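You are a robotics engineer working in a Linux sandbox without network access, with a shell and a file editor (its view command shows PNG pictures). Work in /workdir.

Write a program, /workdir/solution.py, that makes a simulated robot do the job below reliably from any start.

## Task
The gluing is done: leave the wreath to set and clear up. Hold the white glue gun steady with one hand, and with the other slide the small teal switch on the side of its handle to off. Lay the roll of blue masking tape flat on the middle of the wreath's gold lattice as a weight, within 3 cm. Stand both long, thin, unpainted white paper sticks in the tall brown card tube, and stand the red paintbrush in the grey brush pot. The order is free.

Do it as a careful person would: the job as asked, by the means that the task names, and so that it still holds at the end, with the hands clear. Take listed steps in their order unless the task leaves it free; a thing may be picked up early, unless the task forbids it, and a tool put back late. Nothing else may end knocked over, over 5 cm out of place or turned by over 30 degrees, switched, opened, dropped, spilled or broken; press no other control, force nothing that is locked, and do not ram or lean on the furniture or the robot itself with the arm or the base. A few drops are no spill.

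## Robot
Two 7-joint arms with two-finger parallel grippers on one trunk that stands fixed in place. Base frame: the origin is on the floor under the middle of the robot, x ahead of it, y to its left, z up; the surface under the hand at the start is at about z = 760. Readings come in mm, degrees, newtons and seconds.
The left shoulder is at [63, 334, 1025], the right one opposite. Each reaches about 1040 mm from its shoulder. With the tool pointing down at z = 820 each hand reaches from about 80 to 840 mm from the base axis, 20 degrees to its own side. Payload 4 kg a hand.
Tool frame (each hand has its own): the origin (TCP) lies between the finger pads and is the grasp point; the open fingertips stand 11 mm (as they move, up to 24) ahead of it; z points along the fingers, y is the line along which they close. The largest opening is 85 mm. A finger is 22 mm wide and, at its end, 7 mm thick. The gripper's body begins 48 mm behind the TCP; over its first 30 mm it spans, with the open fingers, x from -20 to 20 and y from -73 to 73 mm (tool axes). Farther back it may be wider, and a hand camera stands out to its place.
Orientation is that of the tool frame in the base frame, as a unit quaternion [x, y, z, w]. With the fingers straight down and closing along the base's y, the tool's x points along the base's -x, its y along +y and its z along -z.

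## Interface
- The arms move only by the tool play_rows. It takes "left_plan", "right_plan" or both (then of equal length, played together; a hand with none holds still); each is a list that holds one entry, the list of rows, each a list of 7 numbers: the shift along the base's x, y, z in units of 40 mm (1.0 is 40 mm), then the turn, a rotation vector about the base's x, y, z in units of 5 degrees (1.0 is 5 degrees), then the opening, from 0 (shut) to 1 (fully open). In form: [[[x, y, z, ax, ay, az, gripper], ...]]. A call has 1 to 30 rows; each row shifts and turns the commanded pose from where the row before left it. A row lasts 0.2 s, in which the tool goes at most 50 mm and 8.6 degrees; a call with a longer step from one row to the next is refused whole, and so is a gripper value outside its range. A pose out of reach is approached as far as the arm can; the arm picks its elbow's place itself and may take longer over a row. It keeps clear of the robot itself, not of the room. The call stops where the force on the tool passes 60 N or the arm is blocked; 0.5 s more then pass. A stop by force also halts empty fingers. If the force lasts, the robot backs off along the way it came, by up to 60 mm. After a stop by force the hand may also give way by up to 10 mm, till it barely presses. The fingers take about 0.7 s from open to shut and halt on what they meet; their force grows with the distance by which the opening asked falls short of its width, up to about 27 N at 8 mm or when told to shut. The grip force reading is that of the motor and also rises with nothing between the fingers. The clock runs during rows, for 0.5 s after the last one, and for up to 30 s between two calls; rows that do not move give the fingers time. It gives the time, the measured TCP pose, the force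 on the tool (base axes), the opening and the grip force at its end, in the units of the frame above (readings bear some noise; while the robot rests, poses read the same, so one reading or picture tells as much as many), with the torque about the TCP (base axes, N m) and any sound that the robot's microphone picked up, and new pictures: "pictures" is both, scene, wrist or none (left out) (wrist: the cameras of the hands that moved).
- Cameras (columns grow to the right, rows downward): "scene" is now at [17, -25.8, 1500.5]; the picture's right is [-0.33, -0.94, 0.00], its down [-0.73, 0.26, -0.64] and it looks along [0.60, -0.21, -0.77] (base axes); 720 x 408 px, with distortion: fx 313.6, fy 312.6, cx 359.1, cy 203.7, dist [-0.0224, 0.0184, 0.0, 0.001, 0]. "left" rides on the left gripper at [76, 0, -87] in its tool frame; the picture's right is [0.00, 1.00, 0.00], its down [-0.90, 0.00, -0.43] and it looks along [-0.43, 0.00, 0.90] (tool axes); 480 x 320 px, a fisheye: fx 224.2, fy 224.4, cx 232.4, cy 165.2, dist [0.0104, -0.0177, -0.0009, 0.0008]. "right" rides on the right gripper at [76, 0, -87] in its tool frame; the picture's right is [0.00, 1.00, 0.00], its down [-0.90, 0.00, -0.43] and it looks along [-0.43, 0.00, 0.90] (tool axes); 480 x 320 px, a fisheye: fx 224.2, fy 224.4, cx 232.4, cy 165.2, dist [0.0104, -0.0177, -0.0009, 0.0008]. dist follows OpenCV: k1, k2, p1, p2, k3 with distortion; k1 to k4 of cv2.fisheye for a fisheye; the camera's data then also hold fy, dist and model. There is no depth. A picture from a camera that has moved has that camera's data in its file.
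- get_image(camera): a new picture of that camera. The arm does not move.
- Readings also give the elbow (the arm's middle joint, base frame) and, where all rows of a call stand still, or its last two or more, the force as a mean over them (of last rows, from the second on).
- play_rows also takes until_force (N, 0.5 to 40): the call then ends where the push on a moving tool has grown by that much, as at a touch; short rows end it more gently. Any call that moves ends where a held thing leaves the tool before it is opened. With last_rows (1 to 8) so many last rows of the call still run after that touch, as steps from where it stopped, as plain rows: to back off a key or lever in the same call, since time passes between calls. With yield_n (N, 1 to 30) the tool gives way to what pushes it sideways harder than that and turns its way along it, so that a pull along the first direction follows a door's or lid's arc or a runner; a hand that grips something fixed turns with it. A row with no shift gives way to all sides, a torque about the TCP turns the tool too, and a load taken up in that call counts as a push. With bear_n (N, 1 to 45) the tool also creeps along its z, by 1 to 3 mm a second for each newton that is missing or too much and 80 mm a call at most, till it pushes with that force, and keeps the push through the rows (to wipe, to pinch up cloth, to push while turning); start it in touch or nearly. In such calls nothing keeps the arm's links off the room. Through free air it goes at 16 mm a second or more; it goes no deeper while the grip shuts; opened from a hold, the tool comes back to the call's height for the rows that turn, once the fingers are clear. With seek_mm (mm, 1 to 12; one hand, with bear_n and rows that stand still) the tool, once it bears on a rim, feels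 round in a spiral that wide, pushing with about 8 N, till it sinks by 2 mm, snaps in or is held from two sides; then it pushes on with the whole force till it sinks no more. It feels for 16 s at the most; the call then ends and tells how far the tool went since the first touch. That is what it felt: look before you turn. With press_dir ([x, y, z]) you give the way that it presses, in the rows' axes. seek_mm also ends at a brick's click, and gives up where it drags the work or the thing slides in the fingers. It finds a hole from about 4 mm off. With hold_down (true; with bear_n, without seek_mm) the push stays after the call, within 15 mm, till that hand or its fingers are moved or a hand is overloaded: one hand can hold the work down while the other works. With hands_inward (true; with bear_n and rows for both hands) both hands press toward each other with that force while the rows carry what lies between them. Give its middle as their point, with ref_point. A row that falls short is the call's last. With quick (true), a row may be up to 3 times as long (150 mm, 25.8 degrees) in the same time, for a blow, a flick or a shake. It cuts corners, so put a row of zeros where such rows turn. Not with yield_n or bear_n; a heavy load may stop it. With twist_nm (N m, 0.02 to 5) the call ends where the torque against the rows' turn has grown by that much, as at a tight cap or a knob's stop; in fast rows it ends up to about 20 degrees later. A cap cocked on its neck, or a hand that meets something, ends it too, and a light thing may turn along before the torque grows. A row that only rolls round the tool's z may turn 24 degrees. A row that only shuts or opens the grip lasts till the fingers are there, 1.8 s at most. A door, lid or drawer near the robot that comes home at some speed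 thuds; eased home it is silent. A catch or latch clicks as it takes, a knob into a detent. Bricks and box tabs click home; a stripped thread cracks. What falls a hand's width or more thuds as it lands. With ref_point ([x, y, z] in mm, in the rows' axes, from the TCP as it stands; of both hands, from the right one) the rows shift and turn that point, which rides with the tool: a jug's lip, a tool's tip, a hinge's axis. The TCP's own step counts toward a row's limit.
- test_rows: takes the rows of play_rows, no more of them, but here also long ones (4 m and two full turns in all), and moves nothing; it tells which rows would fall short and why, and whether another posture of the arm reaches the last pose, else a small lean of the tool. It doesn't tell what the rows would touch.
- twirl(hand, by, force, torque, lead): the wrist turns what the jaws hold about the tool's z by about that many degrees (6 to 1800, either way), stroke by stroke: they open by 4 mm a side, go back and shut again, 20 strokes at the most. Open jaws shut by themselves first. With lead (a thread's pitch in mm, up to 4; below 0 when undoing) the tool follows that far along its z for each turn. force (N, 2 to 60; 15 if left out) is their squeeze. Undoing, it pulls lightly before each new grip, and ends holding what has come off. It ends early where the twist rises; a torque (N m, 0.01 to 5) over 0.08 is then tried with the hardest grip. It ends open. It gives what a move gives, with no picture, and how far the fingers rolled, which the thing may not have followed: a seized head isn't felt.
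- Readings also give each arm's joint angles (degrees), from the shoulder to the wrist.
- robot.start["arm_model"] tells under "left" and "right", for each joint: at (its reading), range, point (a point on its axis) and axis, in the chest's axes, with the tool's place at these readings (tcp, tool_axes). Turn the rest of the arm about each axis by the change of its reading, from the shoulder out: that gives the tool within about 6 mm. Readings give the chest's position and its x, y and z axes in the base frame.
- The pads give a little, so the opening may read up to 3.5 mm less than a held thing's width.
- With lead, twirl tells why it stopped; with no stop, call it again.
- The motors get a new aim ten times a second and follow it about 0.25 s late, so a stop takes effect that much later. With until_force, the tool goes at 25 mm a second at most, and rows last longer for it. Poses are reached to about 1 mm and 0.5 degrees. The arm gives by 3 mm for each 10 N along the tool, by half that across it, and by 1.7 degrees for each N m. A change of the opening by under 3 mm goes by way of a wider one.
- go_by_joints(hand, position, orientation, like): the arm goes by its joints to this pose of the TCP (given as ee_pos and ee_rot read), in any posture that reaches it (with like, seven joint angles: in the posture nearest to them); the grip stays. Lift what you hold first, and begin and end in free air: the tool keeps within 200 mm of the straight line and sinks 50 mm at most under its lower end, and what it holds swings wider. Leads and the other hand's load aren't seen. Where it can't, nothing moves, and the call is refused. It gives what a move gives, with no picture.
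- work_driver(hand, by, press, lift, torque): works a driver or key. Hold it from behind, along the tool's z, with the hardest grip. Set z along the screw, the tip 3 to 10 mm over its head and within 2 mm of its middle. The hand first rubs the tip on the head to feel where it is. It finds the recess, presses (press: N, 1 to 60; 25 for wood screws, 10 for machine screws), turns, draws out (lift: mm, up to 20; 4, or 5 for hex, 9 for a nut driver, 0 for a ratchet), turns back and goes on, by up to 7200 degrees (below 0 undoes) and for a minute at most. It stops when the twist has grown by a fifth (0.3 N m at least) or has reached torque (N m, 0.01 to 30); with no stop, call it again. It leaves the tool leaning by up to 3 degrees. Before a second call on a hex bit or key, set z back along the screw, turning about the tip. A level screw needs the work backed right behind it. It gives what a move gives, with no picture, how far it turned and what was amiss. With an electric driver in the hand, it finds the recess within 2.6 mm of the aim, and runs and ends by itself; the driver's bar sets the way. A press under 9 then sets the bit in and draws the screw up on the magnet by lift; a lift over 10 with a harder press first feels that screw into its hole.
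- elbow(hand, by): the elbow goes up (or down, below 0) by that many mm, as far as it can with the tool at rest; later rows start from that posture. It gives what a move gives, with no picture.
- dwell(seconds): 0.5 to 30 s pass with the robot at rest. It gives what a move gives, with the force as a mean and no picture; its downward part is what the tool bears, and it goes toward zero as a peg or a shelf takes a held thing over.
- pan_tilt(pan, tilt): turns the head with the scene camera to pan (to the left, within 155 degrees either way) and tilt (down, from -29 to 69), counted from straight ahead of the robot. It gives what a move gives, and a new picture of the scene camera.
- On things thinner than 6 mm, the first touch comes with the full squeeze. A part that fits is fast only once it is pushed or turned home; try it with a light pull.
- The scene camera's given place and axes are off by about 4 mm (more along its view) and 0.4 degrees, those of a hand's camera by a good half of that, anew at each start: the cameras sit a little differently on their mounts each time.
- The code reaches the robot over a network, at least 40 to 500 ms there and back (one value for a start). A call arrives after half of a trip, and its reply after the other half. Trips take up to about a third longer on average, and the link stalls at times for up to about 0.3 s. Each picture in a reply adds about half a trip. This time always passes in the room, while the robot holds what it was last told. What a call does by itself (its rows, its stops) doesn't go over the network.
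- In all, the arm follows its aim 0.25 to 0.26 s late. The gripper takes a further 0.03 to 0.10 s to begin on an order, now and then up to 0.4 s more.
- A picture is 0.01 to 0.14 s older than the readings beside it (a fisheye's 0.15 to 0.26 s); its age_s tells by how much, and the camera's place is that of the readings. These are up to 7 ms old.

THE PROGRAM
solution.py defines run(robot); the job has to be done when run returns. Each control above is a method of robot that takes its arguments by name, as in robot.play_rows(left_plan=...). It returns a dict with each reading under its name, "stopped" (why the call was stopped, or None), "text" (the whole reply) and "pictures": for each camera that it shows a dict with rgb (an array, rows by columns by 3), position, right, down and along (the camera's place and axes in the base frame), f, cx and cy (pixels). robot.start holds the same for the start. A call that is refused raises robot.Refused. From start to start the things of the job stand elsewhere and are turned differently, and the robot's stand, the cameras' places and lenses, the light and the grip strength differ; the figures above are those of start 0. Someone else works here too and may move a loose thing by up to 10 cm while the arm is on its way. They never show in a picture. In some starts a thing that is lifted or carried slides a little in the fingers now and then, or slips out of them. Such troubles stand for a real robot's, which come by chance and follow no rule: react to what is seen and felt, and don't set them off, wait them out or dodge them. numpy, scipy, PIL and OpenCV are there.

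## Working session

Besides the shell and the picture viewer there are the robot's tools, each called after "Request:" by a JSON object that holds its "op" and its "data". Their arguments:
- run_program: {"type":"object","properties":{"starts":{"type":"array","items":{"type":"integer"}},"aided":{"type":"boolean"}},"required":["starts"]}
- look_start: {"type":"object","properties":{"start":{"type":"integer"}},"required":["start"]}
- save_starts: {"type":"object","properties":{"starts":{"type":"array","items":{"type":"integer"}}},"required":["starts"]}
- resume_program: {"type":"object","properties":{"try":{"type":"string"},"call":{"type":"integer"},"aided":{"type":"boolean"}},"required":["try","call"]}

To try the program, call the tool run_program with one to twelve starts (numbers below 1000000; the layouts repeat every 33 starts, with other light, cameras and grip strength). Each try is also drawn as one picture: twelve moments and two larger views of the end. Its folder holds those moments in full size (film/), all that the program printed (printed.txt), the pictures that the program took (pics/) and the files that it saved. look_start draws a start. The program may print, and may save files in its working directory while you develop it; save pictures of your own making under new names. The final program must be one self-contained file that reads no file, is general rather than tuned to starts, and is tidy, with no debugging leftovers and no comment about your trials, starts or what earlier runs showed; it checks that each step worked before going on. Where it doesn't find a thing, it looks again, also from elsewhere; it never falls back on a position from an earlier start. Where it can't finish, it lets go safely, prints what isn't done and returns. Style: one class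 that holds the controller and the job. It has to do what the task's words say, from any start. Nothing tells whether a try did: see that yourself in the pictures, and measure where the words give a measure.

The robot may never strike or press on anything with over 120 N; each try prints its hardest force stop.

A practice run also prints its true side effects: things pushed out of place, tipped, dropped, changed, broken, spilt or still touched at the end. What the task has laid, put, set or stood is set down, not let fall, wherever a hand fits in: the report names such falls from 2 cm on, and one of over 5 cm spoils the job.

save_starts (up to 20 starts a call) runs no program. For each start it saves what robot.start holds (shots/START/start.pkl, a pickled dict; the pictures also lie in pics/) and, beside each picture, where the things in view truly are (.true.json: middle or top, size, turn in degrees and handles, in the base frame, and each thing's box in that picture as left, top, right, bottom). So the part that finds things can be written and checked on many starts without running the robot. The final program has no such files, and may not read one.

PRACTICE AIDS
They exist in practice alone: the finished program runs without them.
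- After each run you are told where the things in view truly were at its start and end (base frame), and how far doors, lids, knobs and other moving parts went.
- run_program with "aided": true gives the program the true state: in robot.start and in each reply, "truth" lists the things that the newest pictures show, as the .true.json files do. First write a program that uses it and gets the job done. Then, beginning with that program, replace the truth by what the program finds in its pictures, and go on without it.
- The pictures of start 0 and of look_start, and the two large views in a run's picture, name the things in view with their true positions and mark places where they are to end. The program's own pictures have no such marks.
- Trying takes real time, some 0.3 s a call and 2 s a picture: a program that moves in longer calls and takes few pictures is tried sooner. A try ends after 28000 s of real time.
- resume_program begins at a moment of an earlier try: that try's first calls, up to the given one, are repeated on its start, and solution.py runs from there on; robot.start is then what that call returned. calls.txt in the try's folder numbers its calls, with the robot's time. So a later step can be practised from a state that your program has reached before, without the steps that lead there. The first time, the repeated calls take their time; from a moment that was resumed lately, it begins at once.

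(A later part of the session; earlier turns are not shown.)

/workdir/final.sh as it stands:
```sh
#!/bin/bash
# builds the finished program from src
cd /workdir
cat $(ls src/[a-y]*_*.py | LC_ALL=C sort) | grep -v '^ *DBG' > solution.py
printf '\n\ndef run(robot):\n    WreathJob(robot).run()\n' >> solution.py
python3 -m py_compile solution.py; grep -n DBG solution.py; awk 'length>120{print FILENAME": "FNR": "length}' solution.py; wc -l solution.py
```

Request:
{"op": "run_program", "data": {"starts": [95,97,99,100], "aided": true}}

```text
start 95: the program ran to its end; ended at 599 s after 282 calls; force stops 0; side effects: none; picture: runs/024_start95/film.png
truly, at the start (base frame, mm): glue gun middle [628.0, 286.0, 779.0], turned -89.0 degrees; masking tape middle [680.0, -300.0, 772.0], turned -90.0 degrees; lattice top [834.0, 12.0, 788.0], turned -90.0 degrees; unpainted paper stick middle [356.0, 14.0, 763.0], turned -69.0 degrees; tall card tube middle [330.0, -362.0, 870.0], turned -171.0 degrees; unpainted paper stick middle [494.0, -63.0, 763.0], turned -83.0 degrees; art brush middle [589.0, -177.0, 765.0], turned 89.0 degrees; brush pot middle [380.0, 314.0, 809.0], turned 28.0 degrees
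truly, at the end (base frame, mm): glue gun middle [630.0, 286.0, 778.0], turned -87.0 degrees; masking tape middle [841.0, 0.0, 801.0], turned -64.0 degrees; lattice top [834.0, 12.0, 788.0], turned -90.0 degrees; unpainted paper stick middle [308.0, -384.0, 969.0], turned -113.0 degrees; tall card tube middle [330.0, -362.0, 870.0], turned -171.0 degrees; unpainted paper stick middle [315.0, -388.0, 966.0], turned -118.0 degrees; art brush middle [368.0, 342.0, 857.0], turned 108.0 degrees; brush pot middle [380.0, 314.0, 809.0], turned 28.0 degrees
truly, parts that move: first fern leaf tip turns from -60 (shut) to 60 (open) degrees: -0 at the start, -0 to -0 on the way, -0 at the end; first fern leaf middle turns from -60 (shut) to 60 (open) degrees: 0 at the start, 0 to 0 on the way, 0 at the end; second fern leaf tip turns from -60 (shut) to 60 (open) degrees: -0 at the start, -0 to -0 on the way, -0 at the end; second fern leaf middle turns from -60 (shut) to 60 (open) degrees: -0 at the start, -0 to -0 on the way, -0 at the end; third fern leaf middle turns from -60 (shut) to 60 (open) degrees: 0 at the start, 0 to 0 on the way, 0 at the end; fitted glue stick slides from 0 (shut) to 88 (open) mm: 22 at the start, 22 to 22 on the way, 22 at the end; glue gun trigger turns from 0 (shut) to 20 (open) degrees: -0 at the start, -0 to -0 on the way, -0 at the end; glue gun switch slides from 0 (shut) to 7 (open) mm: 7 at the start, -0 to 7 on the way, -0 at the end
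stand_rods: the fingers missed the brush
stand_rods: the fingers missed the brush
All done.

start 97: the program ran to its end; ended at 876 s after 397 calls; force stops 0; side effects: none; picture: runs/024_start97/film.png
truly, at the start (base frame, mm): glue gun middle [628.0, 286.0, 779.0], turned -89.0 degrees; masking tape middle [868.0, -335.0, 772.0], turned -66.0 degrees; lattice top [834.0, 12.0, 788.0], turned -90.0 degrees; unpainted paper stick middle [392.0, 73.0, 763.0], turned 83.0 degrees; tall card tube middle [421.0, -346.0, 870.0], turned -15.0 degrees; unpainted paper stick middle [480.0, -50.0, 763.0], turned -90.0 degrees; art brush middle [537.0, 65.0, 765.0], turned -100.0 degrees; brush pot middle [425.0, 399.0, 809.0], turned -155.0 degrees
truly, at the end (base frame, mm): glue gun middle [629.0, 282.0, 779.0], turned -86.0 degrees; masking tape middle [839.0, 7.0, 801.0], turned -39.0 degrees; lattice top [834.0, 12.0, 788.0], turned -90.0 degrees; unpainted paper stick middle [415.0, -373.0, 962.0], turned 74.0 degrees; tall card tube middle [421.0, -346.0, 870.0], turned -15.0 degrees; unpainted paper stick middle [420.0, -378.0, 969.0], turned 65.0 degrees; art brush middle [438.0, 371.0, 856.0], turned -67.0 degrees; brush pot middle [425.0, 399.0, 809.0], turned -155.0 degrees
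truly, parts that move: first fern leaf tip turns from -60 (shut) to 60 (open) degrees: -0 at the start, -0 to -0 on the way, -0 at the end; first fern leaf middle turns from -60 (shut) to 60 (open) degrees: 0 at the start, 0 to 0 on the way, 0 at the end; second fern leaf tip turns from -60 (shut) to 60 (open) degrees: -0 at the start, -0 to -0 on the way, -0 at the end; second fern leaf middle turns from -60 (shut) to 60 (open) degrees: -0 at the start, -0 to -0 on the way, -0 at the end; third fern leaf middle turns from -60 (shut) to 60 (open) degrees: 0 at the start, 0 to 0 on the way, 0 at the end; fitted glue stick slides from 0 (shut) to 88 (open) mm: 22 at the start, 22 to 22 on the way, 22 at the end; glue gun trigger turns from 0 (shut) to 20 (open) degrees: -0 at the start, -0 to -0 on the way, -0 at the end; glue gun switch slides from 0 (shut) to 7 (open) mm: 7 at the start, -0 to 7 on the way, -0 at the end
weight_lattice: the tape isn't where it was
stand_rods: the fingers missed the brush
stand_rods: the fingers missed the brush
stand_rods: the fingers missed the brush
stand_rods: the fingers missed the brush
stand_rods: the fingers missed the brush
stand_rods: the fingers missed the brush
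All done.

start 99: the program ran to its end; ended at 493 s after 247 calls; force stops 0; side effects: none; picture: runs/024_start99/film.png
truly, at the start (base frame, mm): glue gun middle [628.0, 236.0, 779.0], turned -89.0 degrees; masking tape middle [759.0, -330.0, 772.0], turned 86.0 degrees; lattice top [834.0, -38.0, 788.0], turned -90.0 degrees; unpainted paper stick middle [418.0, -127.0, 763.0], turned 78.0 degrees; tall card tube middle [508.0, -456.0, 870.0], turned -165.0 degrees; unpainted paper stick middle [480.0, -100.0, 763.0], turned -90.0 degrees; art brush middle [573.0, -265.0, 765.0], turned -54.0 degrees; brush pot middle [347.0, 162.0, 809.0], turned 179.0 degrees
truly, at the end (base frame, mm): glue gun middle [629.0, 238.0, 778.0], turned -88.0 degrees; masking tape middle [838.0, -44.0, 801.0], turned 148.0 degrees; lattice top [834.0, -38.0, 788.0], turned -90.0 degrees; unpainted paper stick middle [534.0, -438.0, 970.0], turned 55.0 degrees; tall card tube middle [508.0, -456.0, 870.0], turned -165.0 degrees; unpainted paper stick middle [529.0, -434.0, 967.0], turned -135.0 degrees; art brush middle [325.0, 179.0, 857.0], turned 134.0 degrees; brush pot middle [349.0, 159.0, 809.0], turned 179.0 degrees
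truly, parts that move: first fern leaf middle turns from -60 (shut) to 60 (open) degrees: 0 at the start, 0 to 0 on the way, 0 at the end; first fern leaf tip turns from -60 (shut) to 60 (open) degrees: -0 at the start, -0 to -0 on the way, -0 at the end; glue gun trigger turns from 0 (shut) to 20 (open) degrees: -0 at the start, -0 to -0 on the way, -0 at the end; glue gun switch slides from 0 (shut) to 7 (open) mm: 7 at the start, -0 to 7 on the way, -0 at the end; wire stand turns from 0 (shut) to 115 (open) degrees: 0 at the start, 0 to 0 on the way, 0 at the end; fitted glue stick slides from 0 (shut) to 88 (open) mm: 22 at the start, 22 to 22 on the way, 22 at the end; wire hanging loop turns from 0 (shut) to 120 (open) degrees: -0 at the start, -0 to -0 on the way, -0 at the end; second fern leaf middle turns from -60 (shut) to 60 (open) degrees: -0 at the start, -0 to -0 on the way, -0 at the end
All done.

start 100: the program ran to its end; ended at 491 s after 242 calls; force stops 0; side effects: none; picture: runs/024_start100/film.png
truly, at the start (base frame, mm): glue gun middle [578.0, 336.0, 779.0], turned -89.0 degrees; masking tape middle [676.0, -259.0, 772.0], turned 175.0 degrees; lattice top [784.0, 62.0, 788.0], turned -90.0 degrees; unpainted paper stick middle [405.0, 137.0, 763.0], turned 104.0 degrees; tall card tube middle [368.0, -278.0, 870.0], turned 107.0 degrees; unpainted paper stick middle [263.0, 50.0, 763.0], turned 87.0 degrees; art brush middle [545.0, -177.0, 765.0], turned 87.0 degrees; brush pot middle [398.0, 404.0, 809.0], turned 115.0 degrees
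truly, at the end (base frame, mm): glue gun middle [578.0, 333.0, 779.0], turned -87.0 degrees; masking tape middle [792.0, 55.0, 801.0], turned -140.0 degrees; lattice top [784.0, 62.0, 788.0], turned -90.0 degrees; unpainted paper stick middle [357.0, -305.0, 965.0], turned 61.0 degrees; tall card tube middle [368.0, -278.0, 870.0], turned 107.0 degrees; unpainted paper stick middle [361.0, -309.0, 970.0], turned 56.0 degrees; art brush middle [387.0, 431.0, 856.0], turned 111.0 degrees; brush pot middle [398.0, 404.0, 809.0], turned 115.0 degrees
truly, parts that move: first fern leaf middle turns from -60 (shut) to 60 (open) degrees: 0 at the start, 0 to 0 on the way, 0 at the end; second fern leaf middle turns from -60 (shut) to 60 (open) degrees: -0 at the start, -0 to -0 on the way, -0 at the end; first fern leaf tip turns from -60 (shut) to 60 (open) degrees: -0 at the start, -0 to -0 on the way, -0 at the end; third fern leaf middle turns from -60 (shut) to 60 (open) degrees: 0 at the start, 0 to 0 on the way, 0 at the end; second fern leaf tip turns from -60 (shut) to 60 (open) degrees: -0 at the start, -0 to -0 on the way, -0 at the end; third fern leaf tip turns from -60 (shut) to 60 (open) degrees: -0 at the start, -0 to -0 on the way, -0 at the end; glue gun trigger turns from 0 (shut) to 20 (open) degrees: -0 at the start, -0 to -0 on the way, -0 at the end; glue gun switch slides from 0 (shut) to 7 (open) mm: 7 at the start, -0 to 7 on the way, -0 at the end
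All done.
```

```bash
cd /workdir && grep -A400 "INJECT draw_out brush" runs/024_start97/log.txt | grep -E "find_rods|follow_rod|rod_aside|PRINT|touch|held_top|INJECT| w([0-9]|1[0-9])\.[0-9] g[0-9.]+ $" | grep -v "w0.0 g.* $" | cut -c1-130 | head -90
```

```text
INJECT draw_out brush
  ? 17 head find_rods brush [[560,188],[524,-34]] q 1.16
  ? 17 head find_rods stick [[373,-126],[418,280]] & [[481,-248],[481,160]] q 0.89 0.83
  ? 18 hand rod_aside brush [-1,0,0] q 0.76
#97 t=196.8 play r [540.3, 78.3, 783.5] F[-0.9, -0.4, -0.7] w30.5 g0.0 {'until_force': 2.0} touch
#99 t=199.5 play r [540.1, 78.5, 784.7] F[-0.4, 0.4, -0.1] w8.1 g24.1 
#100 t=200.3 play r [541.0, 76.3, 798.9] F[0.0, 0.1, 0.0] w8.1 g24.1 
#102 t=205.7 play r [469.9, 77.8, 789.7] F[-0.7, -0.1, 1.0] w8.1 g24.2 {'until_force': 2.0} touch
  ? 19 head find_rods brush [[483,190],[459,-33]] q 1.25
  ? 20 hand follow_rod brush [[480,180],[453,-44]] q 1.50
#116 t=236.5 play l [462.5, 29.7, 789.2] F[0.7, 0.9, 0.1] w29.8 g0.1 {'until_force': 2.0} touch
PRINT stand_rods: the fingers missed the brush
  ? 21 head find_rods brush [[486,190],[462,-34]] q 1.23
  ? 21 head find_rods brush [[486,190],[462,-34]] q 1.23
  ? 21 head find_rods stick [[373,-126],[418,280]] q 0.88
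  ? 22 hand rod_aside brush [-6,1,0] q 0.72
#132 t=273.2 play l [469.0, 79.1, 786.9] F[-0.5, -0.6, 0.4] w30.3 g0.1 {'until_force': 2.0} touch
#134 t=276.5 play l [468.3, 78.4, 791.4] F[0.3, 0.4, 4.5] w0.1 g14.0 
PRINT stand_rods: the fingers missed the brush
#136 t=279.2 play l [467.6, 80.1, 887.2] F[-0.7, -0.5, 0.2] w0.1 g19.8 
  ? 23 head find_rods brush [[472,190],[472,-35]] q 1.25
  ? 23 head find_rods brush [[472,190],[472,-35]] q 1.25
  ? 23 head find_rods stick [[373,-126],[418,280]] q 0.89
  ? 24 hand rod_aside brush [-2,0,0] q 0.77
#148 t=310.4 play l [469.3, 104.9, 783.6] F[0.2, 0.9, 0.0] w29.8 g0.0 {'until_force': 2.0} touch
#150 t=317.5 play l [469.6, 105.2, 784.7] F[-0.4, -1.2, -0.3] w11.8 g24.0 
PRINT stand_rods: the fingers missed the brush
  ? 25 head find_rods brush [[472,190],[472,-35]] q 1.26
  ? 25 head find_rods brush [[472,190],[472,-35]] q 1.26
  ? 25 head find_rods stick [[373,-126],[418,280]] q 0.89
  ? 26 hand rod_aside brush [-4,0,0] q 0.87
#165 t=353.5 play l [467.6, 131.5, 783.5] F[-0.2, -0.2, 1.2] w29.6 g0.4 {'until_force': 2.0} touch
PRINT stand_rods: the fingers missed the brush
  ? 27 head find_rods brush [[475,190],[463,-34]] q 1.23
  ? 27 head find_rods brush [[475,190],[463,-34]] q 1.23
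  ? 27 head find_rods stick [[373,-126],[418,280]] q 0.89
  ? 28 hand rod_aside brush [-4,0,0] q 0.88
#181 t=389.0 play l [468.2, 132.8, 787.8] F[0.5, 0.8, 0.7] w30.2 g0.1 {'until_force': 2.0} touch
PRINT stand_rods: the fingers missed the brush
  ? 29 head find_rods brush [[474,187],[463,-37]] q 1.23
  ? 29 head find_rods brush [[474,187],[463,-37]] q 1.23
  ? 29 head find_rods stick [[373,-126],[418,280]] q 0.89
  ? 30 hand rod_aside brush [-6,0,0] q 0.72
#197 t=427.9 play r [458.7, -7.4, 783.5] F[0.3, 0.1, 0.3] w29.5 g0.1 {'until_force': 2.0} touch
#199 t=434.9 play r [458.8, -7.4, 785.1] F[-0.1, -1.3, 2.2] w12.0 g23.3 
PRINT stand_rods: the fingers missed the brush
  ? 31 head find_rods brush [[472,190],[460,-34]] q 1.27
  ? 31 head find_rods brush [[472,190],[460,-34]] q 1.27
  ? 31 head find_rods stick [[373,-126],[418,280]] q 0.88
  ? 32 hand rod_aside brush [-3,0,0] q 0.90
#214 t=472.2 play l [467.6, 160.2, 783.6] F[-0.5, -0.1, 0.7] w30.1 g0.1 {'until_force': 2.0} touch
#216 t=475.0 play l [468.0, 159.9, 786.8] F[-0.1, 0.3, 4.5] w4.6 g20.5 
#217 t=475.9 play l [466.1, 160.8, 796.7] F[0.1, 0.3, -0.3] w4.6 g20.8 
#219 t=482.5 play l [467.2, 51.0, 792.8] F[0.0, 0.7, 0.5] w4.6 g20.8 {'until_force': 2.0} touch
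  ? 33 head find_rods brush [[465,188],[454,-37]] q 1.25
  ? 33 head find_rods brush [[465,188],[454,-37]] q 1.25
  ? 33 head find_rods stick [[373,-126],[418,280]] q 0.89
  ? 34 hand rod_aside brush [0,0,0] q 0.74
#233 t=518.3 play r [463.2, 157.7, 783.5] F[-0.9, -0.3, 0.4] w30.0 g0.5 {'until_force': 2.0} touch
#235 t=521.7 play r [462.9, 157.8, 784.2] F[1.2, 0.1, -0.1] w4.5 g20.4 
#236 t=522.6 play r [463.5, 158.7, 799.2] F[-0.5, -0.3, 0.1] w4.5 g21.3 
#238 t=528.3 play r [498.4, 96.8, 784.2] F[0.6, -0.5, 0.6] w4.5 g20.1 {'until_force': 2.0} touch
  ? 35 head find_rods brush [[504,129],[493,-96]] q 1.16
  ? 36 hand follow_rod brush [[500,118],[488,-107]] q 1.50
#253 t=561.6 play l [491.8, -31.9, 783.8] F[-0.1, 0.0, 1.6] w29.9 g0.0 {'until_force': 2.0} touch
#255 t=564.3 play l [491.9, -31.9, 784.5] F[0.1, -0.2, -0.1] w9.2 g23.6 
#256 t=566.2 play l [491.4, -31.8, 899.3] F[-0.3, 0.0, -0.9] w9.2 g23.7 
  ? 37 hand held_top  79.0 q
#272 t=593.6 play l [430.2, 382.8, 910.3] F[-0.5, 0.2, -0.2] w9.2 g23.7 {'until_force': 2.0} touch
  ? 40 head find_rods brush None q
  ? 42 head find_rods stick [[373,-126],[418,280]] & [[469,-356],[469,52]] q 0.89 0.76
INJECT draw_out stick
  ? 42 head find_rods brush None q
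  ? 42 head find_rods stick [[373,-126],[418,280]] & [[469,-356],[469,52]] q 0.89 0.76
  ? 43 hand rod_aside stick [3,0,0] q 0.92
#295 t=654.3 play r [398.3, 75.6, 783.5] F[-0.1, -0.6, 0.8] w30.2 g0.5 {'until_force': 2.0} touch
#297 t=656.9 play r [398.7, 75.9, 784.6] F[0.3, -0.2, -0.3] w5.6 g22.8 
#298 t=657.9 play r [399.0, 77.1, 799.2] F[-0.1, -0.9, -0.5] w5.6 g21.7 
#300 t=663.5 play r [398.3, 7.4, 784.4] F[-0.5, 0.1, 1.0] w5.6 g21.7 {'until_force': 2.0} touch
  ? 44 head find_rods stick [[381,-196],[425,210]] & [[469,-356],[469,52]] q 0.92 0.75
  ? 45 hand follow_rod stick [[431,204],[372,-200]] q 0.63
#315 t=699.8 play l [382.3, -130.9, 783.5] F[-0.2, 1.0, 0.8] w30.6 g0.0 {'until_force': 2.0} touch
#317 t=702.4 play l [382.0, -130.8, 784.9] F[0.7, -0.2, 1.1] w5.3 g21.5 
#318 t=703.3 play l [382.6, -130.0, 804.0] F[-0.6, -0.1, -0.1] w5.3 g21.8 
#319 t=704.4 play l [404.9, -131.5, 809.6] F[-0.1, -0.4, -0.2] w5.3 g22.4 
#320 t=705.5 play l [427.3, -130.6, 814.8] F[1.1, -0.1, 0.9] w5.3 g22.0 
#321 t=707.2 play l [426.4, -131.5, 899.6] F[-0.8, 0.0, -0.4] w5.3 g21.6 
  ? 46 hand held_top  70.0 q
#336 t=739.7 play l [423.1, -344.8, 1107.8] F[0.2, -0.5, 0.4] w5.3 g21.7 {'until_force': 2.0} touch
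  ? 49 head find_rods stick [[469,-359],[469,49]] q 0.74
```

```bash
cd /workdir && ./final.sh && cp solution.py final_v3.py && grep -n "DBG\|open(\|pickle\|truth" solution.py; tail -32 solution.py; python3 -m pyflakes solution.py 2>&1 | head
```

```text
1405 solution.py
            if position[2] < TABLE + 110:
                self.play(hand, 40 * UP, speed=80)
                self.play(hand, 20 * UP - 65 * axes[:, 2])

    # ------------------------------------------------------------ the job

    def attempt(self, step, *arguments):
        """Do a step, beginning it anew with free hands where it goes wrong; tells whether it is done."""
        self.failed_grips = []
        for _ in range(10):
            try:
                self.let_go()
                step(*arguments)
                return True
            except (RuntimeError, self.robot.Refused) as trouble:
                print(f"{step.__name__}: {trouble}")
        return False

    def run(self):
        done = {"switch the glue gun off": self.attempt(self.switch_off)}
        self.attempt(self.weight_lattice)
        brush_stands = self.attempt(self.stand_rods, "brush")                       # a stick may lie in its way
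        done["stand both sticks in the tube"] = self.attempt(self.stand_rods, "stick")
        done["stand the brush in the pot"] = brush_stands or self.attempt(self.stand_rods, "brush")
        done["lay the tape on the lattice"] = self.attempt(self.weight_lattice)     # it has to lie there still
        done["take the hands away"] = self.attempt(self.rest)
        undone = [part for part, is_done in done.items() if not is_done]
        print("Not done: " + "; ".join(undone) if undone else "All done.")


def run(robot):
    WreathJob(robot).run()
python3.13: No module named pyflakes
```

Request:
{"op": "run_program", "data": {"starts": [1015,1016,1017,1018,1019,1020,1021,1022,1023,1024,1025,1026]}}

```text
start 1015: the program ran to its end; ended at 457 s after 212 calls; force stops 0; side effects: none; picture: runs/025_start1015/film.png
truly, at the start (base frame, mm): glue gun middle [578.0, 286.0, 779.0], turned -89.0 degrees; masking tape middle [616.0, -271.0, 772.0], turned 4.0 degrees; lattice top [784.0, 12.0, 788.0], turned -90.0 degrees; unpainted paper stick middle [331.0, -2.0, 763.0], turned -107.0 degrees; tall card tube middle [364.0, -325.0, 870.0], turned 162.0 degrees; unpainted paper stick middle [459.0, -34.0, 763.0], turned -92.0 degrees; art brush middle [510.0, -50.0, 765.0], turned -90.0 degrees; brush pot middle [327.0, 314.0, 809.0], turned 102.0 degrees
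truly, at the end (base frame, mm): glue gun middle [579.0, 288.0, 778.0], turned -88.0 degrees; masking tape middle [792.0, 5.0, 801.0], turned 31.0 degrees; lattice top [784.0, 12.0, 788.0], turned -90.0 degrees; unpainted paper stick middle [378.0, -296.0, 970.0], turned -88.0 degrees; tall card tube middle [364.0, -325.0, 870.0], turned 162.0 degrees; unpainted paper stick middle [372.0, -296.0, 967.0], turned -106.0 degrees; art brush middle [315.0, 288.0, 857.0], turned -110.0 degrees; brush pot middle [327.0, 314.0, 809.0], turned 102.0 degrees
truly, parts that move: first fern leaf middle turns from -60 (shut) to 60 (open) degrees: 0 at the start, 0 to 0 on the way, 0 at the end; first fern leaf tip turns from -60 (shut) to 60 (open) degrees: -0 at the start, -0 to -0 on the way, -0 at the end; second fern leaf tip turns from -60 (shut) to 60 (open) degrees: -0 at the start, -0 to -0 on the way, -0 at the end; second fern leaf middle turns from -60 (shut) to 60 (open) degrees: -0 at the start, -0 to -0 on the way, -0 at the end; third fern leaf middle turns from -60 (shut) to 60 (open) degrees: 0 at the start, 0 to 0 on the way, 0 at the end; glue gun trigger turns from 0 (shut) to 20 (open) degrees: -0 at the start, -0 to -0 on the way, -0 at the end; fitted glue stick slides from 0 (shut) to 88 (open) mm: 22 at the start, 22 to 22 on the way, 22 at the end; glue gun switch slides from 0 (shut) to 7 (open) mm: 7 at the start, -0 to 7 on the way, -0 at the end
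All done.

start 1016: the program ran to its end; ended at 467 s after 244 calls; force stops 0; side effects: none; picture: runs/025_start1016/film.png
truly, at the start (base frame, mm): glue gun middle [578.0, 286.0, 779.0], turned -89.0 degrees; masking tape middle [865.0, -342.0, 772.0], turned -130.0 degrees; lattice top [784.0, 12.0, 788.0], turned -90.0 degrees; unpainted paper stick middle [360.0, -50.0, 763.0], turned -90.0 degrees; tall card tube middle [419.0, -431.0, 870.0], turned 26.0 degrees; unpainted paper stick middle [445.0, -128.0, 763.0], turned 72.0 degrees; art brush middle [318.0, 30.0, 765.0], turned -96.0 degrees; brush pot middle [348.0, 350.0, 809.0], turned -68.0 degrees; glue gun trigger middle [585.0, 303.0, 778.0], turned to -0.0 degrees (shut 0.0, open 20.0)
truly, at the end (base frame, mm): glue gun middle [580.0, 286.0, 778.0], turned -86.0 degrees; glue gun switch middle [591.0, 342.0, 792.0], slid to -0.0 (shut 0.0, open 7.0); masking tape middle [788.0, 5.0, 801.0], turned -109.0 degrees; lattice top [784.0, 12.0, 788.0], turned -90.0 degrees; unpainted paper stick middle [426.0, -400.0, 968.0], turned -118.0 degrees; tall card tube middle [419.0, -431.0, 870.0], turned 26.0 degrees; unpainted paper stick middle [432.0, -402.0, 970.0], turned 55.0 degrees; art brush middle [343.0, 321.0, 856.0], turned -98.0 degrees; brush pot middle [348.0, 350.0, 809.0], turned -68.0 degrees
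truly, parts that move: glue gun trigger turns from 0 (shut) to 20 (open) degrees: -0 at the start, -0 to -0 on the way, -0 at the end; first fern leaf middle turns from -60 (shut) to 60 (open) degrees: 0 at the start, 0 to 0 on the way, 0 at the end; first fern leaf tip turns from -60 (shut) to 60 (open) degrees: -0 at the start, -0 to -0 on the way, -0 at the end; second fern leaf tip turns from -60 (shut) to 60 (open) degrees: -0 at the start, -0 to -0 on the way, -0 at the end; second fern leaf middle turns from -60 (shut) to 60 (open) degrees: -0 at the start, -0 to -0 on the way, -0 at the end; third fern leaf middle turns from -60 (shut) to 60 (open) degrees: 0 at the start, 0 to 0 on the way, 0 at the end; glue gun switch slides from 0 (shut) to 7 (open) mm: 7 at the start, -0 to 7 on the way, -0 at the end; fitted glue stick slides from 0 (shut) to 88 (open) mm: 22 at the start, 22 to 22 on the way, 22 at the end
All done.

start 1017: the program ran to its end; ended at 426 s after 204 calls; force stops 0; side effects: none; picture: runs/025_start1017/film.png
truly, at the start (base frame, mm): glue gun middle [628.0, 236.0, 779.0], turned -89.0 degrees; masking tape middle [820.0, -382.0, 772.0], turned 58.0 degrees; lattice top [834.0, -38.0, 788.0], turned -90.0 degrees; unpainted paper stick middle [446.0, -169.0, 763.0], turned -77.0 degrees; tall card tube middle [409.0, -526.0, 870.0], turned -41.0 degrees; unpainted paper stick middle [351.0, -147.0, 763.0], turned -88.0 degrees; art brush middle [592.0, -61.0, 765.0], turned -79.0 degrees; brush pot middle [349.0, 358.0, 809.0], turned 138.0 degrees
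truly, at the end (base frame, mm): glue gun middle [629.0, 233.0, 779.0], turned -88.0 degrees; glue gun switch middle [641.0, 289.0, 792.0], slid to -0.0 (shut 0.0, open 7.0); masking tape middle [835.0, -45.0, 801.0], turned 91.0 degrees; lattice top [834.0, -38.0, 788.0], turned -90.0 degrees; unpainted paper stick middle [429.0, -503.0, 967.0], turned -128.0 degrees; tall card tube middle [409.0, -526.0, 870.0], turned -41.0 degrees; unpainted paper stick middle [434.0, -506.0, 969.0], turned -127.0 degrees; art brush middle [327.0, 378.0, 857.0], turned 140.0 degrees; brush pot middle [349.0, 358.0, 809.0], turned 138.0 degrees
truly, parts that move: first fern leaf middle turns from -60 (shut) to 60 (open) degrees: 0 at the start, 0 to 0 on the way, 0 at the end; first fern leaf tip turns from -60 (shut) to 60 (open) degrees: -0 at the start, -0 to -0 on the way, -0 at the end; second fern leaf tip turns from -60 (shut) to 60 (open) degrees: -0 at the start, -0 to -0 on the way, -0 at the end; second fern leaf middle turns from -60 (shut) to 60 (open) degrees: -0 at the start, -0 to -0 on the way, -0 at the end; glue gun trigger turns from 0 (shut) to 20 (open) degrees: -0 at the start, -0 to -0 on the way, -0 at the end; glue gun switch slides from 0 (shut) to 7 (open) mm: 7 at the start, -0 to 7 on the way, -0 at the end; wire stand turns from 0 (shut) to 115 (open) degrees: 0 at the start, 0 to 0 on the way, 0 at the end; fitted glue stick slides from 0 (shut) to 88 (open) mm: 22 at the start, 22 to 22 on the way, 22 at the end
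All done.

start 1018: the program ran to its end; ended at 472 s after 234 calls; force stops 0; side effects: none; picture: runs/025_start1018/film.png
truly, at the start (base frame, mm): glue gun middle [628.0, 336.0, 779.0], turned -89.0 degrees; masking tape middle [871.0, -282.0, 772.0], turned -135.0 degrees; lattice top [834.0, 62.0, 788.0], turned -90.0 degrees; unpainted paper stick middle [350.0, -133.0, 763.0], turned 98.0 degrees; tall card tube middle [463.0, -359.0, 870.0], turned 126.0 degrees; unpainted paper stick middle [480.0, 0.0, 763.0], turned -90.0 degrees; art brush middle [567.0, 40.0, 765.0], turned 89.0 degrees; brush pot middle [398.0, 554.0, 809.0], turned -58.0 degrees
truly, at the end (base frame, mm): glue gun middle [629.0, 335.0, 779.0], turned -88.0 degrees; masking tape middle [841.0, 60.0, 801.0], turned -106.0 degrees; lattice top [834.0, 62.0, 788.0], turned -90.0 degrees; unpainted paper stick middle [454.0, -390.0, 970.0], turned -80.0 degrees; tall card tube middle [463.0, -359.0, 870.0], turned 126.0 degrees; unpainted paper stick middle [462.0, -390.0, 968.0], turned -89.0 degrees; art brush middle [383.0, 580.0, 857.0], turned 119.0 degrees; brush pot middle [398.0, 554.0, 809.0], turned -58.0 degrees
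truly, parts that move: first fern leaf middle turns from -60 (shut) to 60 (open) degrees: 0 at the start, 0 to 0 on the way, 0 at the end; first fern leaf tip turns from -60 (shut) to 60 (open) degrees: -0 at the start, -0 to -0 on the way, -0 at the end; third fern leaf middle turns from -60 (shut) to 60 (open) degrees: 0 at the start, 0 to 0 on the way, 0 at the end; second fern leaf tip turns from -60 (shut) to 60 (open) degrees: -0 at the start, -0 to -0 on the way, -0 at the end; glue gun trigger turns from 0 (shut) to 20 (open) degrees: -0 at the start, -0 to -0 on the way, -0 at the end; wire stand turns from 0 (shut) to 115 (open) degrees: 0 at the start, 0 to 0 on the way, 0 at the end; glue gun switch slides from 0 (shut) to 7 (open) mm: 7 at the start, -0 to 7 on the way, -0 at the end; fitted glue stick slides from 0 (shut) to 88 (open) mm: 22 at the start, 22 to 22 on the way, 22 at the end
stand_rods: the left hand has lost what it held
stand_rods: the fingers missed the brush
All done.

start 1019: the program ran to its end; ended at 503 s after 227 calls; force stops 0; side effects: none; picture: runs/025_start1019/film.png
truly, at the start (base frame, mm): glue gun middle [628.0, 286.0, 779.0], turned -89.0 degrees; masking tape middle [680.0, -300.0, 772.0], turned -90.0 degrees; lattice top [834.0, 12.0, 788.0], turned -90.0 degrees; unpainted paper stick middle [356.0, 14.0, 763.0], turned -69.0 degrees; tall card tube middle [330.0, -362.0, 870.0], turned -171.0 degrees; unpainted paper stick middle [494.0, -63.0, 763.0], turned -83.0 degrees; art brush middle [589.0, -177.0, 765.0], turned 89.0 degrees; brush pot middle [380.0, 314.0, 809.0], turned 28.0 degrees
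truly, at the end (base frame, mm): glue gun middle [630.0, 288.0, 778.0], turned -88.0 degrees; masking tape middle [847.0, 7.0, 801.0], turned -64.0 degrees; lattice top [834.0, 12.0, 788.0], turned -90.0 degrees; unpainted paper stick middle [332.0, -330.0, 970.0], turned 75.0 degrees; tall card tube middle [330.0, -362.0, 870.0], turned -171.0 degrees; unpainted paper stick middle [337.0, -332.0, 968.0], turned -105.0 degrees; art brush middle [366.0, 340.0, 857.0], turned 118.0 degrees; brush pot middle [380.0, 314.0, 809.0], turned 28.0 degrees
truly, parts that move: first fern leaf tip turns from -60 (shut) to 60 (open) degrees: -0 at the start, -0 to -0 on the way, -0 at the end; first fern leaf middle turns from -60 (shut) to 60 (open) degrees: 0 at the start, 0 to 0 on the way, 0 at the end; second fern leaf tip turns from -60 (shut) to 60 (open) degrees: -0 at the start, -0 to -0 on the way, -0 at the end; second fern leaf middle turns from -60 (shut) to 60 (open) degrees: -0 at the start, -0 to -0 on the way, -0 at the end; third fern leaf middle turns from -60 (shut) to 60 (open) degrees: 0 at the start, 0 to 0 on the way, 0 at the end; glue gun trigger turns from 0 (shut) to 20 (open) degrees: -0 at the start, -0 to -0 on the way, -0 at the end; wire stand turns from 0 (shut) to 115 (open) degrees: 0 at the start, 0 to 0 on the way, 0 at the end; glue gun switch slides from 0 (shut) to 7 (open) mm: 7 at the start, -0 to 7 on the way, -0 at the end
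All done.

start 1020: the program ran to its end; ended at 449 s after 213 calls; force stops 0; side effects: none; picture: runs/025_start1020/film.png
truly, at the start (base frame, mm): glue gun middle [628.0, 286.0, 779.0], turned -89.0 degrees; masking tape middle [843.0, -342.0, 772.0], turned 105.0 degrees; lattice top [834.0, 12.0, 788.0], turned -90.0 degrees; unpainted paper stick middle [370.0, -92.0, 763.0], turned 92.0 degrees; tall card tube middle [513.0, -397.0, 870.0], turned 157.0 degrees; unpainted paper stick middle [441.0, 19.0, 763.0], turned -92.0 degrees; art brush middle [486.0, 18.0, 765.0], turned 94.0 degrees; brush pot middle [404.0, 470.0, 809.0], turned -34.0 degrees
truly, at the end (base frame, mm): glue gun middle [629.0, 282.0, 779.0], turned -86.0 degrees; masking tape middle [839.0, 0.0, 801.0], turned 148.0 degrees; lattice top [834.0, 12.0, 788.0], turned -90.0 degrees; unpainted paper stick middle [518.0, -365.0, 969.0], turned 71.0 degrees; tall card tube middle [513.0, -397.0, 870.0], turned 157.0 degrees; unpainted paper stick middle [528.0, -369.0, 970.0], turned -123.0 degrees; art brush middle [390.0, 497.0, 857.0], turned 108.0 degrees; brush pot middle [404.0, 470.0, 809.0], turned -34.0 degrees
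truly, parts that move: first fern leaf tip turns from -60 (shut) to 60 (open) degrees: -0 at the start, -0 to -0 on the way, -0 at the end; first fern leaf middle turns from -60 (shut) to 60 (open) degrees: 0 at the start, 0 to 0 on the way, 0 at the end; second fern leaf tip turns from -60 (shut) to 60 (open) degrees: -0 at the start, -0 to -0 on the way, -0 at the end; glue gun trigger turns from 0 (shut) to 20 (open) degrees: -0 at the start, -0 to -0 on the way, -0 at the end; fitted glue stick slides from 0 (shut) to 88 (open) mm: 22 at the start, 22 to 22 on the way, 22 at the end; wire stand turns from 0 (shut) to 115 (open) degrees: 0 at the start, 0 to 0 on the way, 0 at the end; glue gun switch slides from 0 (shut) to 7 (open) mm: 7 at the start, -0 to 7 on the way, -0 at the end; wire hanging loop turns from 0 (shut) to 120 (open) degrees: -0 at the start, -0 to -0 on the way, -0 at the end
All done.

start 1021: the program ran to its end; ended at 390 s after 208 calls; force stops 0; side effects: none; picture: runs/025_start1021/film.png
truly, at the start (base frame, mm): glue gun middle [628.0, 286.0, 779.0], turned -89.0 degrees; masking tape middle [868.0, -335.0, 772.0], turned -66.0 degrees; lattice top [834.0, 12.0, 788.0], turned -90.0 degrees; unpainted paper stick middle [392.0, 73.0, 763.0], turned 83.0 degrees; tall card tube middle [421.0, -346.0, 870.0], turned -15.0 degrees; unpainted paper stick middle [480.0, -50.0, 763.0], turned -90.0 degrees; art brush middle [537.0, 65.0, 765.0], turned -100.0 degrees; brush pot middle [425.0, 399.0, 809.0], turned -155.0 degrees
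truly, at the end (base frame, mm): glue gun middle [629.0, 289.0, 778.0], turned -88.0 degrees; masking tape middle [843.0, 16.0, 801.0], turned -47.0 degrees; lattice top [834.0, 12.0, 788.0], turned -90.0 degrees; unpainted paper stick middle [406.0, -373.0, 966.0], turned 88.0 degrees; tall card tube middle [421.0, -346.0, 870.0], turned -15.0 degrees; unpainted paper stick middle [401.0, -366.0, 963.0], turned -117.0 degrees; art brush middle [429.0, 370.0, 857.0], turned -74.0 degrees; brush pot middle [425.0, 399.0, 809.0], turned -155.0 degrees
truly, parts that move: first fern leaf tip turns from -60 (shut) to 60 (open) degrees: -0 at the start, -0 to -0 on the way, -0 at the end; first fern leaf middle turns from -60 (shut) to 60 (open) degrees: 0 at the start, 0 to 0 on the way, 0 at the end; second fern leaf tip turns from -60 (shut) to 60 (open) degrees: -0 at the start, -0 to -0 on the way, -0 at the end; second fern leaf middle turns from -60 (shut) to 60 (open) degrees: -0 at the start, -0 to -0 on the way, -0 at the end; glue gun trigger turns from 0 (shut) to 20 (open) degrees: -0 at the start, -0 to -0 on the way, -0 at the end; glue gun switch slides from 0 (shut) to 7 (open) mm: 7 at the start, -0 to 7 on the way, -0 at the end; fitted glue stick slides from 0 (shut) to 88 (open) mm: 22 at the start, 22 to 22 on the way, 22 at the end; wire stand turns from 0 (shut) to 115 (open) degrees: 0 at the start, 0 to 0 on the way, 0 at the end
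All done.

start 1022: the program ran to its end; ended at 417 s after 216 calls; force stops 0; side effects: none; picture: runs/025_start1022/film.png
truly, at the start (base frame, mm): glue gun middle [578.0, 286.0, 779.0], turned -89.0 degrees; masking tape middle [805.0, -351.0, 772.0], turned 53.0 degrees; lattice top [784.0, 12.0, 788.0], turned -90.0 degrees; unpainted paper stick middle [360.0, -50.0, 763.0], turned -90.0 degrees; tall card tube middle [365.0, -557.0, 870.0], turned -139.0 degrees; unpainted paper stick middle [283.0, -136.0, 763.0], turned 101.0 degrees; art brush middle [500.0, -201.0, 765.0], turned -83.0 degrees; brush pot middle [337.0, 262.0, 809.0], turned 31.0 degrees
truly, at the end (base frame, mm): glue gun middle [580.0, 290.0, 778.0], turned -88.0 degrees; glue gun switch middle [592.0, 346.0, 792.0], slid to -0.0 (shut 0.0, open 7.0); masking tape middle [789.0, 6.0, 801.0], turned 77.0 degrees; lattice top [784.0, 12.0, 788.0], turned -90.0 degrees; unpainted paper stick middle [392.0, -547.0, 965.0], turned -151.0 degrees; tall card tube middle [365.0, -557.0, 870.0], turned -139.0 degrees; unpainted paper stick middle [396.0, -551.0, 969.0], turned 30.0 degrees; art brush middle [316.0, 283.0, 857.0], turned 136.0 degrees; brush pot middle [337.0, 262.0, 809.0], turned 31.0 degrees
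truly, parts that move: first fern leaf middle turns from -60 (shut) to 60 (open) degrees: 0 at the start, 0 to 0 on the way, 0 at the end; first fern leaf tip turns from -60 (shut) to 60 (open) degrees: -0 at the start, -0 to -0 on the way, -0 at the end; second fern leaf tip turns from -60 (shut) to 60 (open) degrees: -0 at the start, -0 to -0 on the way, -0 at the end; second fern leaf middle turns from -60 (shut) to 60 (open) degrees: -0 at the start, -0 to -0 on the way, -0 at the end; third fern leaf middle turns from -60 (shut) to 60 (open) degrees: 0 at the start, 0 to 0 on the way, 0 at the end; glue gun trigger turns from 0 (shut) to 20 (open) degrees: -0 at the start, -0 to -0 on the way, -0 at the end; wire stand turns from 0 (shut) to 115 (open) degrees: 0 at the start, 0 to 0 on the way, 0 at the end; fitted glue stick slides from 0 (shut) to 88 (open) mm: 22 at the start, 22 to 22 on the way, 22 at the end
All done.

start 1023: the program ran to its end; ended at 444 s after 209 calls; force stops 0; side effects: none; picture: runs/025_start1023/film.png
truly, at the start (base frame, mm): glue gun middle [628.0, 236.0, 779.0], turned -89.0 degrees; masking tape middle [759.0, -330.0, 772.0], turned 86.0 degrees; lattice top [834.0, -38.0, 788.0], turned -90.0 degrees; unpainted paper stick middle [418.0, -127.0, 763.0], turned 78.0 degrees; tall card tube middle [508.0, -456.0, 870.0], turned -165.0 degrees; unpainted paper stick middle [480.0, -100.0, 763.0], turned -90.0 degrees; art brush middle [573.0, -265.0, 765.0], turned -54.0 degrees; brush pot middle [347.0, 162.0, 809.0], turned 179.0 degrees
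truly, at the end (base frame, mm): glue gun middle [629.0, 232.0, 779.0], turned -86.0 degrees; masking tape middle [843.0, -43.0, 801.0], turned 145.0 degrees; lattice top [834.0, -38.0, 788.0], turned -90.0 degrees; unpainted paper stick middle [536.0, -440.0, 970.0], turned 62.0 degrees; tall card tube middle [508.0, -456.0, 870.0], turned -165.0 degrees; unpainted paper stick middle [532.0, -435.0, 968.0], turned 51.0 degrees; art brush middle [328.0, 183.0, 857.0], turned 138.0 degrees; brush pot middle [347.0, 161.0, 809.0], turned 178.0 degrees
truly, parts that move: first fern leaf middle turns from -60 (shut) to 60 (open) degrees: 0 at the start, 0 to 0 on the way, 0 at the end; first fern leaf tip turns from -60 (shut) to 60 (open) degrees: -0 at the start, -0 to -0 on the way, -0 at the end; second fern leaf tip turns from -60 (shut) to 60 (open) degrees: -0 at the start, -0 to -0 on the way, -0 at the end; second fern leaf middle turns from -60 (shut) to 60 (open) degrees: -0 at the start, -0 to -0 on the way, -0 at the end; glue gun trigger turns from 0 (shut) to 20 (open) degrees: -0 at the start, -0 to -0 on the way, -0 at the end; glue gun switch slides from 0 (shut) to 7 (open) mm: 7 at the start, -0 to 7 on the way, -0 at the end; fitted glue stick slides from 0 (shut) to 88 (open) mm: 22 at the start, 22 to 22 on the way, 22 at the end; wire stand turns from 0 (shut) to 115 (open) degrees: 0 at the start, 0 to 0 on the way, 0 at the end
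All done.

start 1024: the program ran to its end; ended at 426 s after 222 calls; force stops 0; side effects: none; picture: runs/025_start1024/film.png
truly, at the start (base frame, mm): glue gun middle [578.0, 336.0, 779.0], turned -89.0 degrees; masking tape middle [676.0, -259.0, 772.0], turned 175.0 degrees; lattice top [784.0, 62.0, 788.0], turned -90.0 degrees; unpainted paper stick middle [405.0, 137.0, 763.0], turned 104.0 degrees; tall card tube middle [368.0, -278.0, 870.0], turned 107.0 degrees; unpainted paper stick middle [263.0, 50.0, 763.0], turned 87.0 degrees; art brush middle [545.0, -177.0, 765.0], turned 87.0 degrees; brush pot middle [398.0, 404.0, 809.0], turned 115.0 degrees
truly, at the end (base frame, mm): glue gun middle [580.0, 335.0, 778.0], turned -85.0 degrees; masking tape middle [796.0, 52.0, 801.0], turned -150.0 degrees; lattice top [784.0, 62.0, 788.0], turned -90.0 degrees; unpainted paper stick middle [358.0, -306.0, 965.0], turned 60.0 degrees; tall card tube middle [368.0, -278.0, 870.0], turned 107.0 degrees; unpainted paper stick middle [364.0, -310.0, 968.0], turned 55.0 degrees; art brush middle [384.0, 430.0, 856.0], turned 120.0 degrees; brush pot middle [398.0, 404.0, 809.0], turned 115.0 degrees
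truly, parts that move: first fern leaf middle turns from -60 (shut) to 60 (open) degrees: 0 at the start, 0 to 0 on the way, 0 at the end; first fern leaf tip turns from -60 (shut) to 60 (open) degrees: -0 at the start, -0 to -0 on the way, -0 at the end; second fern leaf middle turns from -60 (shut) to 60 (open) degrees: -0 at the start, -0 to -0 on the way, -0 at the end; third fern leaf middle turns from -60 (shut) to 60 (open) degrees: 0 at the start, 0 to 0 on the way, 0 at the end; second fern leaf tip turns from -60 (shut) to 60 (open) degrees: -0 at the start, -0 to -0 on the way, -0 at the end; third fern leaf tip turns from -60 (shut) to 60 (open) degrees: -0 at the start, -0 to -0 on the way, -0 at the end; glue gun trigger turns from 0 (shut) to 20 (open) degrees: -0 at the start, -0 to -0 on the way, -0 at the end; wire stand turns from 0 (shut) to 115 (open) degrees: 0 at the start, 0 to 0 on the way, 0 at the end
stand_rods: the fingers missed the brush
All done.

start 1025: the program ran to its end; ended at 427 s after 201 calls; force stops 0; side effects: none; picture: runs/025_start1025/film.png
truly, at the start (base frame, mm): glue gun middle [678.0, 336.0, 779.0], turned -89.0 degrees; masking tape middle [880.0, -294.0, 772.0], turned 166.0 degrees; lattice top [884.0, 62.0, 788.0], turned -90.0 degrees; unpainted paper stick middle [459.0, -60.0, 763.0], turned -76.0 degrees; tall card tube middle [479.0, -391.0, 870.0], turned 61.0 degrees; unpainted paper stick middle [530.0, 0.0, 763.0], turned -90.0 degrees; art brush middle [593.0, 87.0, 765.0], turned -89.0 degrees; brush pot middle [442.0, 505.0, 809.0], turned 169.0 degrees
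truly, at the end (base frame, mm): glue gun middle [678.0, 335.0, 779.0], turned -89.0 degrees; masking tape middle [889.0, 60.0, 801.0], turned -151.0 degrees; lattice top [884.0, 62.0, 788.0], turned -90.0 degrees; unpainted paper stick middle [490.0, -421.0, 969.0], turned -90.0 degrees; tall card tube middle [479.0, -391.0, 870.0], turned 61.0 degrees; unpainted paper stick middle [482.0, -420.0, 965.0], turned -89.0 degrees; art brush middle [452.0, 476.0, 857.0], turned -65.0 degrees; brush pot middle [442.0, 505.0, 809.0], turned 169.0 degrees
truly, parts that move: first fern leaf tip turns from -60 (shut) to 60 (open) degrees: -0 at the start, -0 to -0 on the way, -0 at the end; first fern leaf middle turns from -60 (shut) to 60 (open) degrees: 0 at the start, 0 to 0 on the way, 0 at the end; glue gun trigger turns from 0 (shut) to 20 (open) degrees: -0 at the start, -0 to -0 on the way, -0 at the end; glue gun switch slides from 0 (shut) to 7 (open) mm: 7 at the start, -0 to 7 on the way, -0 at the end; fitted glue stick slides from 0 (shut) to 88 (open) mm: 22 at the start, 22 to 22 on the way, 22 at the end; wire stand turns from 0 (shut) to 115 (open) degrees: 0 at the start, 0 to 0 on the way, 0 at the end; wire hanging loop turns from 0 (shut) to 120 (open) degrees: -0 at the start, -0 to -0 on the way, -0 at the end; second fern leaf tip turns from -60 (shut) to 60 (open) degrees: -0 at the start, -0 to -0 on the way, -0 at the end
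All done.

start 1026: the program ran to its end; ended at 384 s after 206 calls; force stops 0; side effects: none; picture: runs/025_start1026/film.png
truly, at the start (base frame, mm): glue gun middle [628.0, 236.0, 779.0], turned -89.0 degrees; masking tape middle [875.0, -367.0, 772.0], turned 160.0 degrees; lattice top [834.0, -38.0, 788.0], turned -90.0 degrees; unpainted paper stick middle [391.0, -176.0, 763.0], turned 110.0 degrees; tall card tube middle [562.0, -290.0, 870.0], turned 114.0 degrees; unpainted paper stick middle [480.0, -100.0, 763.0], turned -90.0 degrees; art brush middle [543.0, -107.0, 765.0], turned 101.0 degrees; brush pot middle [365.0, 355.0, 809.0], turned -50.0 degrees
truly, at the end (base frame, mm): glue gun middle [630.0, 236.0, 778.0], turned -87.0 degrees; masking tape middle [845.0, -37.0, 801.0], turned -179.0 degrees; lattice top [834.0, -38.0, 788.0], turned -90.0 degrees; unpainted paper stick middle [580.0, -263.0, 970.0], turned 86.0 degrees; tall card tube middle [562.0, -290.0, 870.0], turned 114.0 degrees; unpainted paper stick middle [573.0, -262.0, 967.0], turned -107.0 degrees; art brush middle [351.0, 380.0, 857.0], turned 122.0 degrees; brush pot middle [365.0, 354.0, 809.0], turned -50.0 degrees
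truly, parts that move: first fern leaf middle turns from -60 (shut) to 60 (open) degrees: 0 at the start, 0 to 0 on the way, 0 at the end; first fern leaf tip turns from -60 (shut) to 60 (open) degrees: -0 at the start, -0 to -0 on the way, -0 at the end; second fern leaf tip turns from -60 (shut) to 60 (open) degrees: -0 at the start, -0 to -0 on the way, -0 at the end; second fern leaf middle turns from -60 (shut) to 60 (open) degrees: -0 at the start, -0 to -0 on the way, -0 at the end; glue gun trigger turns from 0 (shut) to 20 (open) degrees: -0 at the start, -0 to -0 on the way, -0 at the end; fitted glue stick slides from 0 (shut) to 88 (open) mm: 22 at the start, 22 to 22 on the way, 22 at the end; glue gun switch slides from 0 (shut) to 7 (open) mm: 7 at the start, -0 to 7 on the way, -0 at the end; wire stand turns from 0 (shut) to 115 (open) degrees: 0 at the start, 0 to 0 on the way, 0 at the end
All done.
```

```bash
cd /workdir && ls runs/025_start1024 runs/025_start1024/pics runs/025_start1024/film | head -90; head -50 runs/025_start1024/calls.txt | cut -c1-140
```

```text
runs/025_start1024:
calls.txt
film
film.png
pics
printed.txt
solution.py

runs/025_start1024/film:
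00_0s.png
01_39s.png
02_80s.png
03_123s.png
04_162s.png
05_206s.png
06_274s.png
07_305s.png
08_349s.png
09_374s.png
10_404s.png
11_426s.png

runs/025_start1024/pics:
000_left.json
000_left.png
000_right.json
000_right.png
000_scene.json
000_scene.png
009_scene.json
009_scene.png
010_scene.json
010_scene.png
019_left.json
019_left.png
022_left.json
022_left.png
026_left.json
026_left.png
032_right.json
032_right.png
035_right.json
035_right.png
044_right.json
044_right.png
046_right.json
046_right.png
058_scene.json
058_scene.png
059_scene.json
059_scene.png
067_left.json
067_left.png
073_left.json
073_left.png
079_left.json
079_left.png
088_scene.json
088_scene.png
089_scene.json
089_scene.png
090_scene.json
090_scene.png
091_scene.json
091_scene.png
096_right.json
096_right.png
107_scene.json
107_scene.png
108_scene.json
108_scene.png
114_right.json
114_right.png
123_right.json
123_right.png
126_right.json
126_right.png
132_scene.json
132_scene.png
133_scene.json
133_scene.png
135_scene.json
135_scene.png
136_scene.json
136_scene.png
146_scene.json
146_scene.png
147_scene.json
147_scene.png
153_left.json
1 3.8 s go_by_joints
2 7.5 s go_by_joints
3 9.9 s go_by_joints
4 12.0 s go_by_joints
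5 13.9 s go_by_joints
6 15.9 s go_by_joints
7 17.0 s pan_tilt
8 17.1 s get_image
9 21.2 s play_rows
10 23.2 s play_rows
11 28.3 s go_by_joints
12 32.5 s go_by_joints
13 33.5 s dwell
14 33.6 s get_image
15 34.9 s play_rows
16 35.9 s dwell
17 36.0 s get_image
18 38.7 s play_rows
19 39.8 s dwell
20 39.8 s get_image
21 41.4 s play_rows
22 45.2 s go_by_joints
23 48.8 s go_by_joints
24 49.9 s dwell
25 50.0 s get_image
26 51.0 s dwell
27 51.1 s get_image
28 52.8 s play_rows
29 55.1 s play_rows
30 55.8 s play_rows
31 58.4 s play_rows
32 59.1 s play_rows
33 60.5 s play_rows
34 61.5 s dwell
35 61.6 s get_image
36 62.7 s dwell
37 62.7 s get_image
38 64.0 s play_rows
39 65.1 s play_rows
40 66.7 s play_rows
41 67.9 s play_rows
42 69.2 s play_rows
43 72.8 s go_by_joints
44 76.4 s go_by_joints
45 78.8 s go_by_joints
46 79.8 s pan_tilt
47 80.0 s get_image
48 86.9 s play_rows
49 89.9 s go_by_joints
50 91.9 s go_by_joints
```

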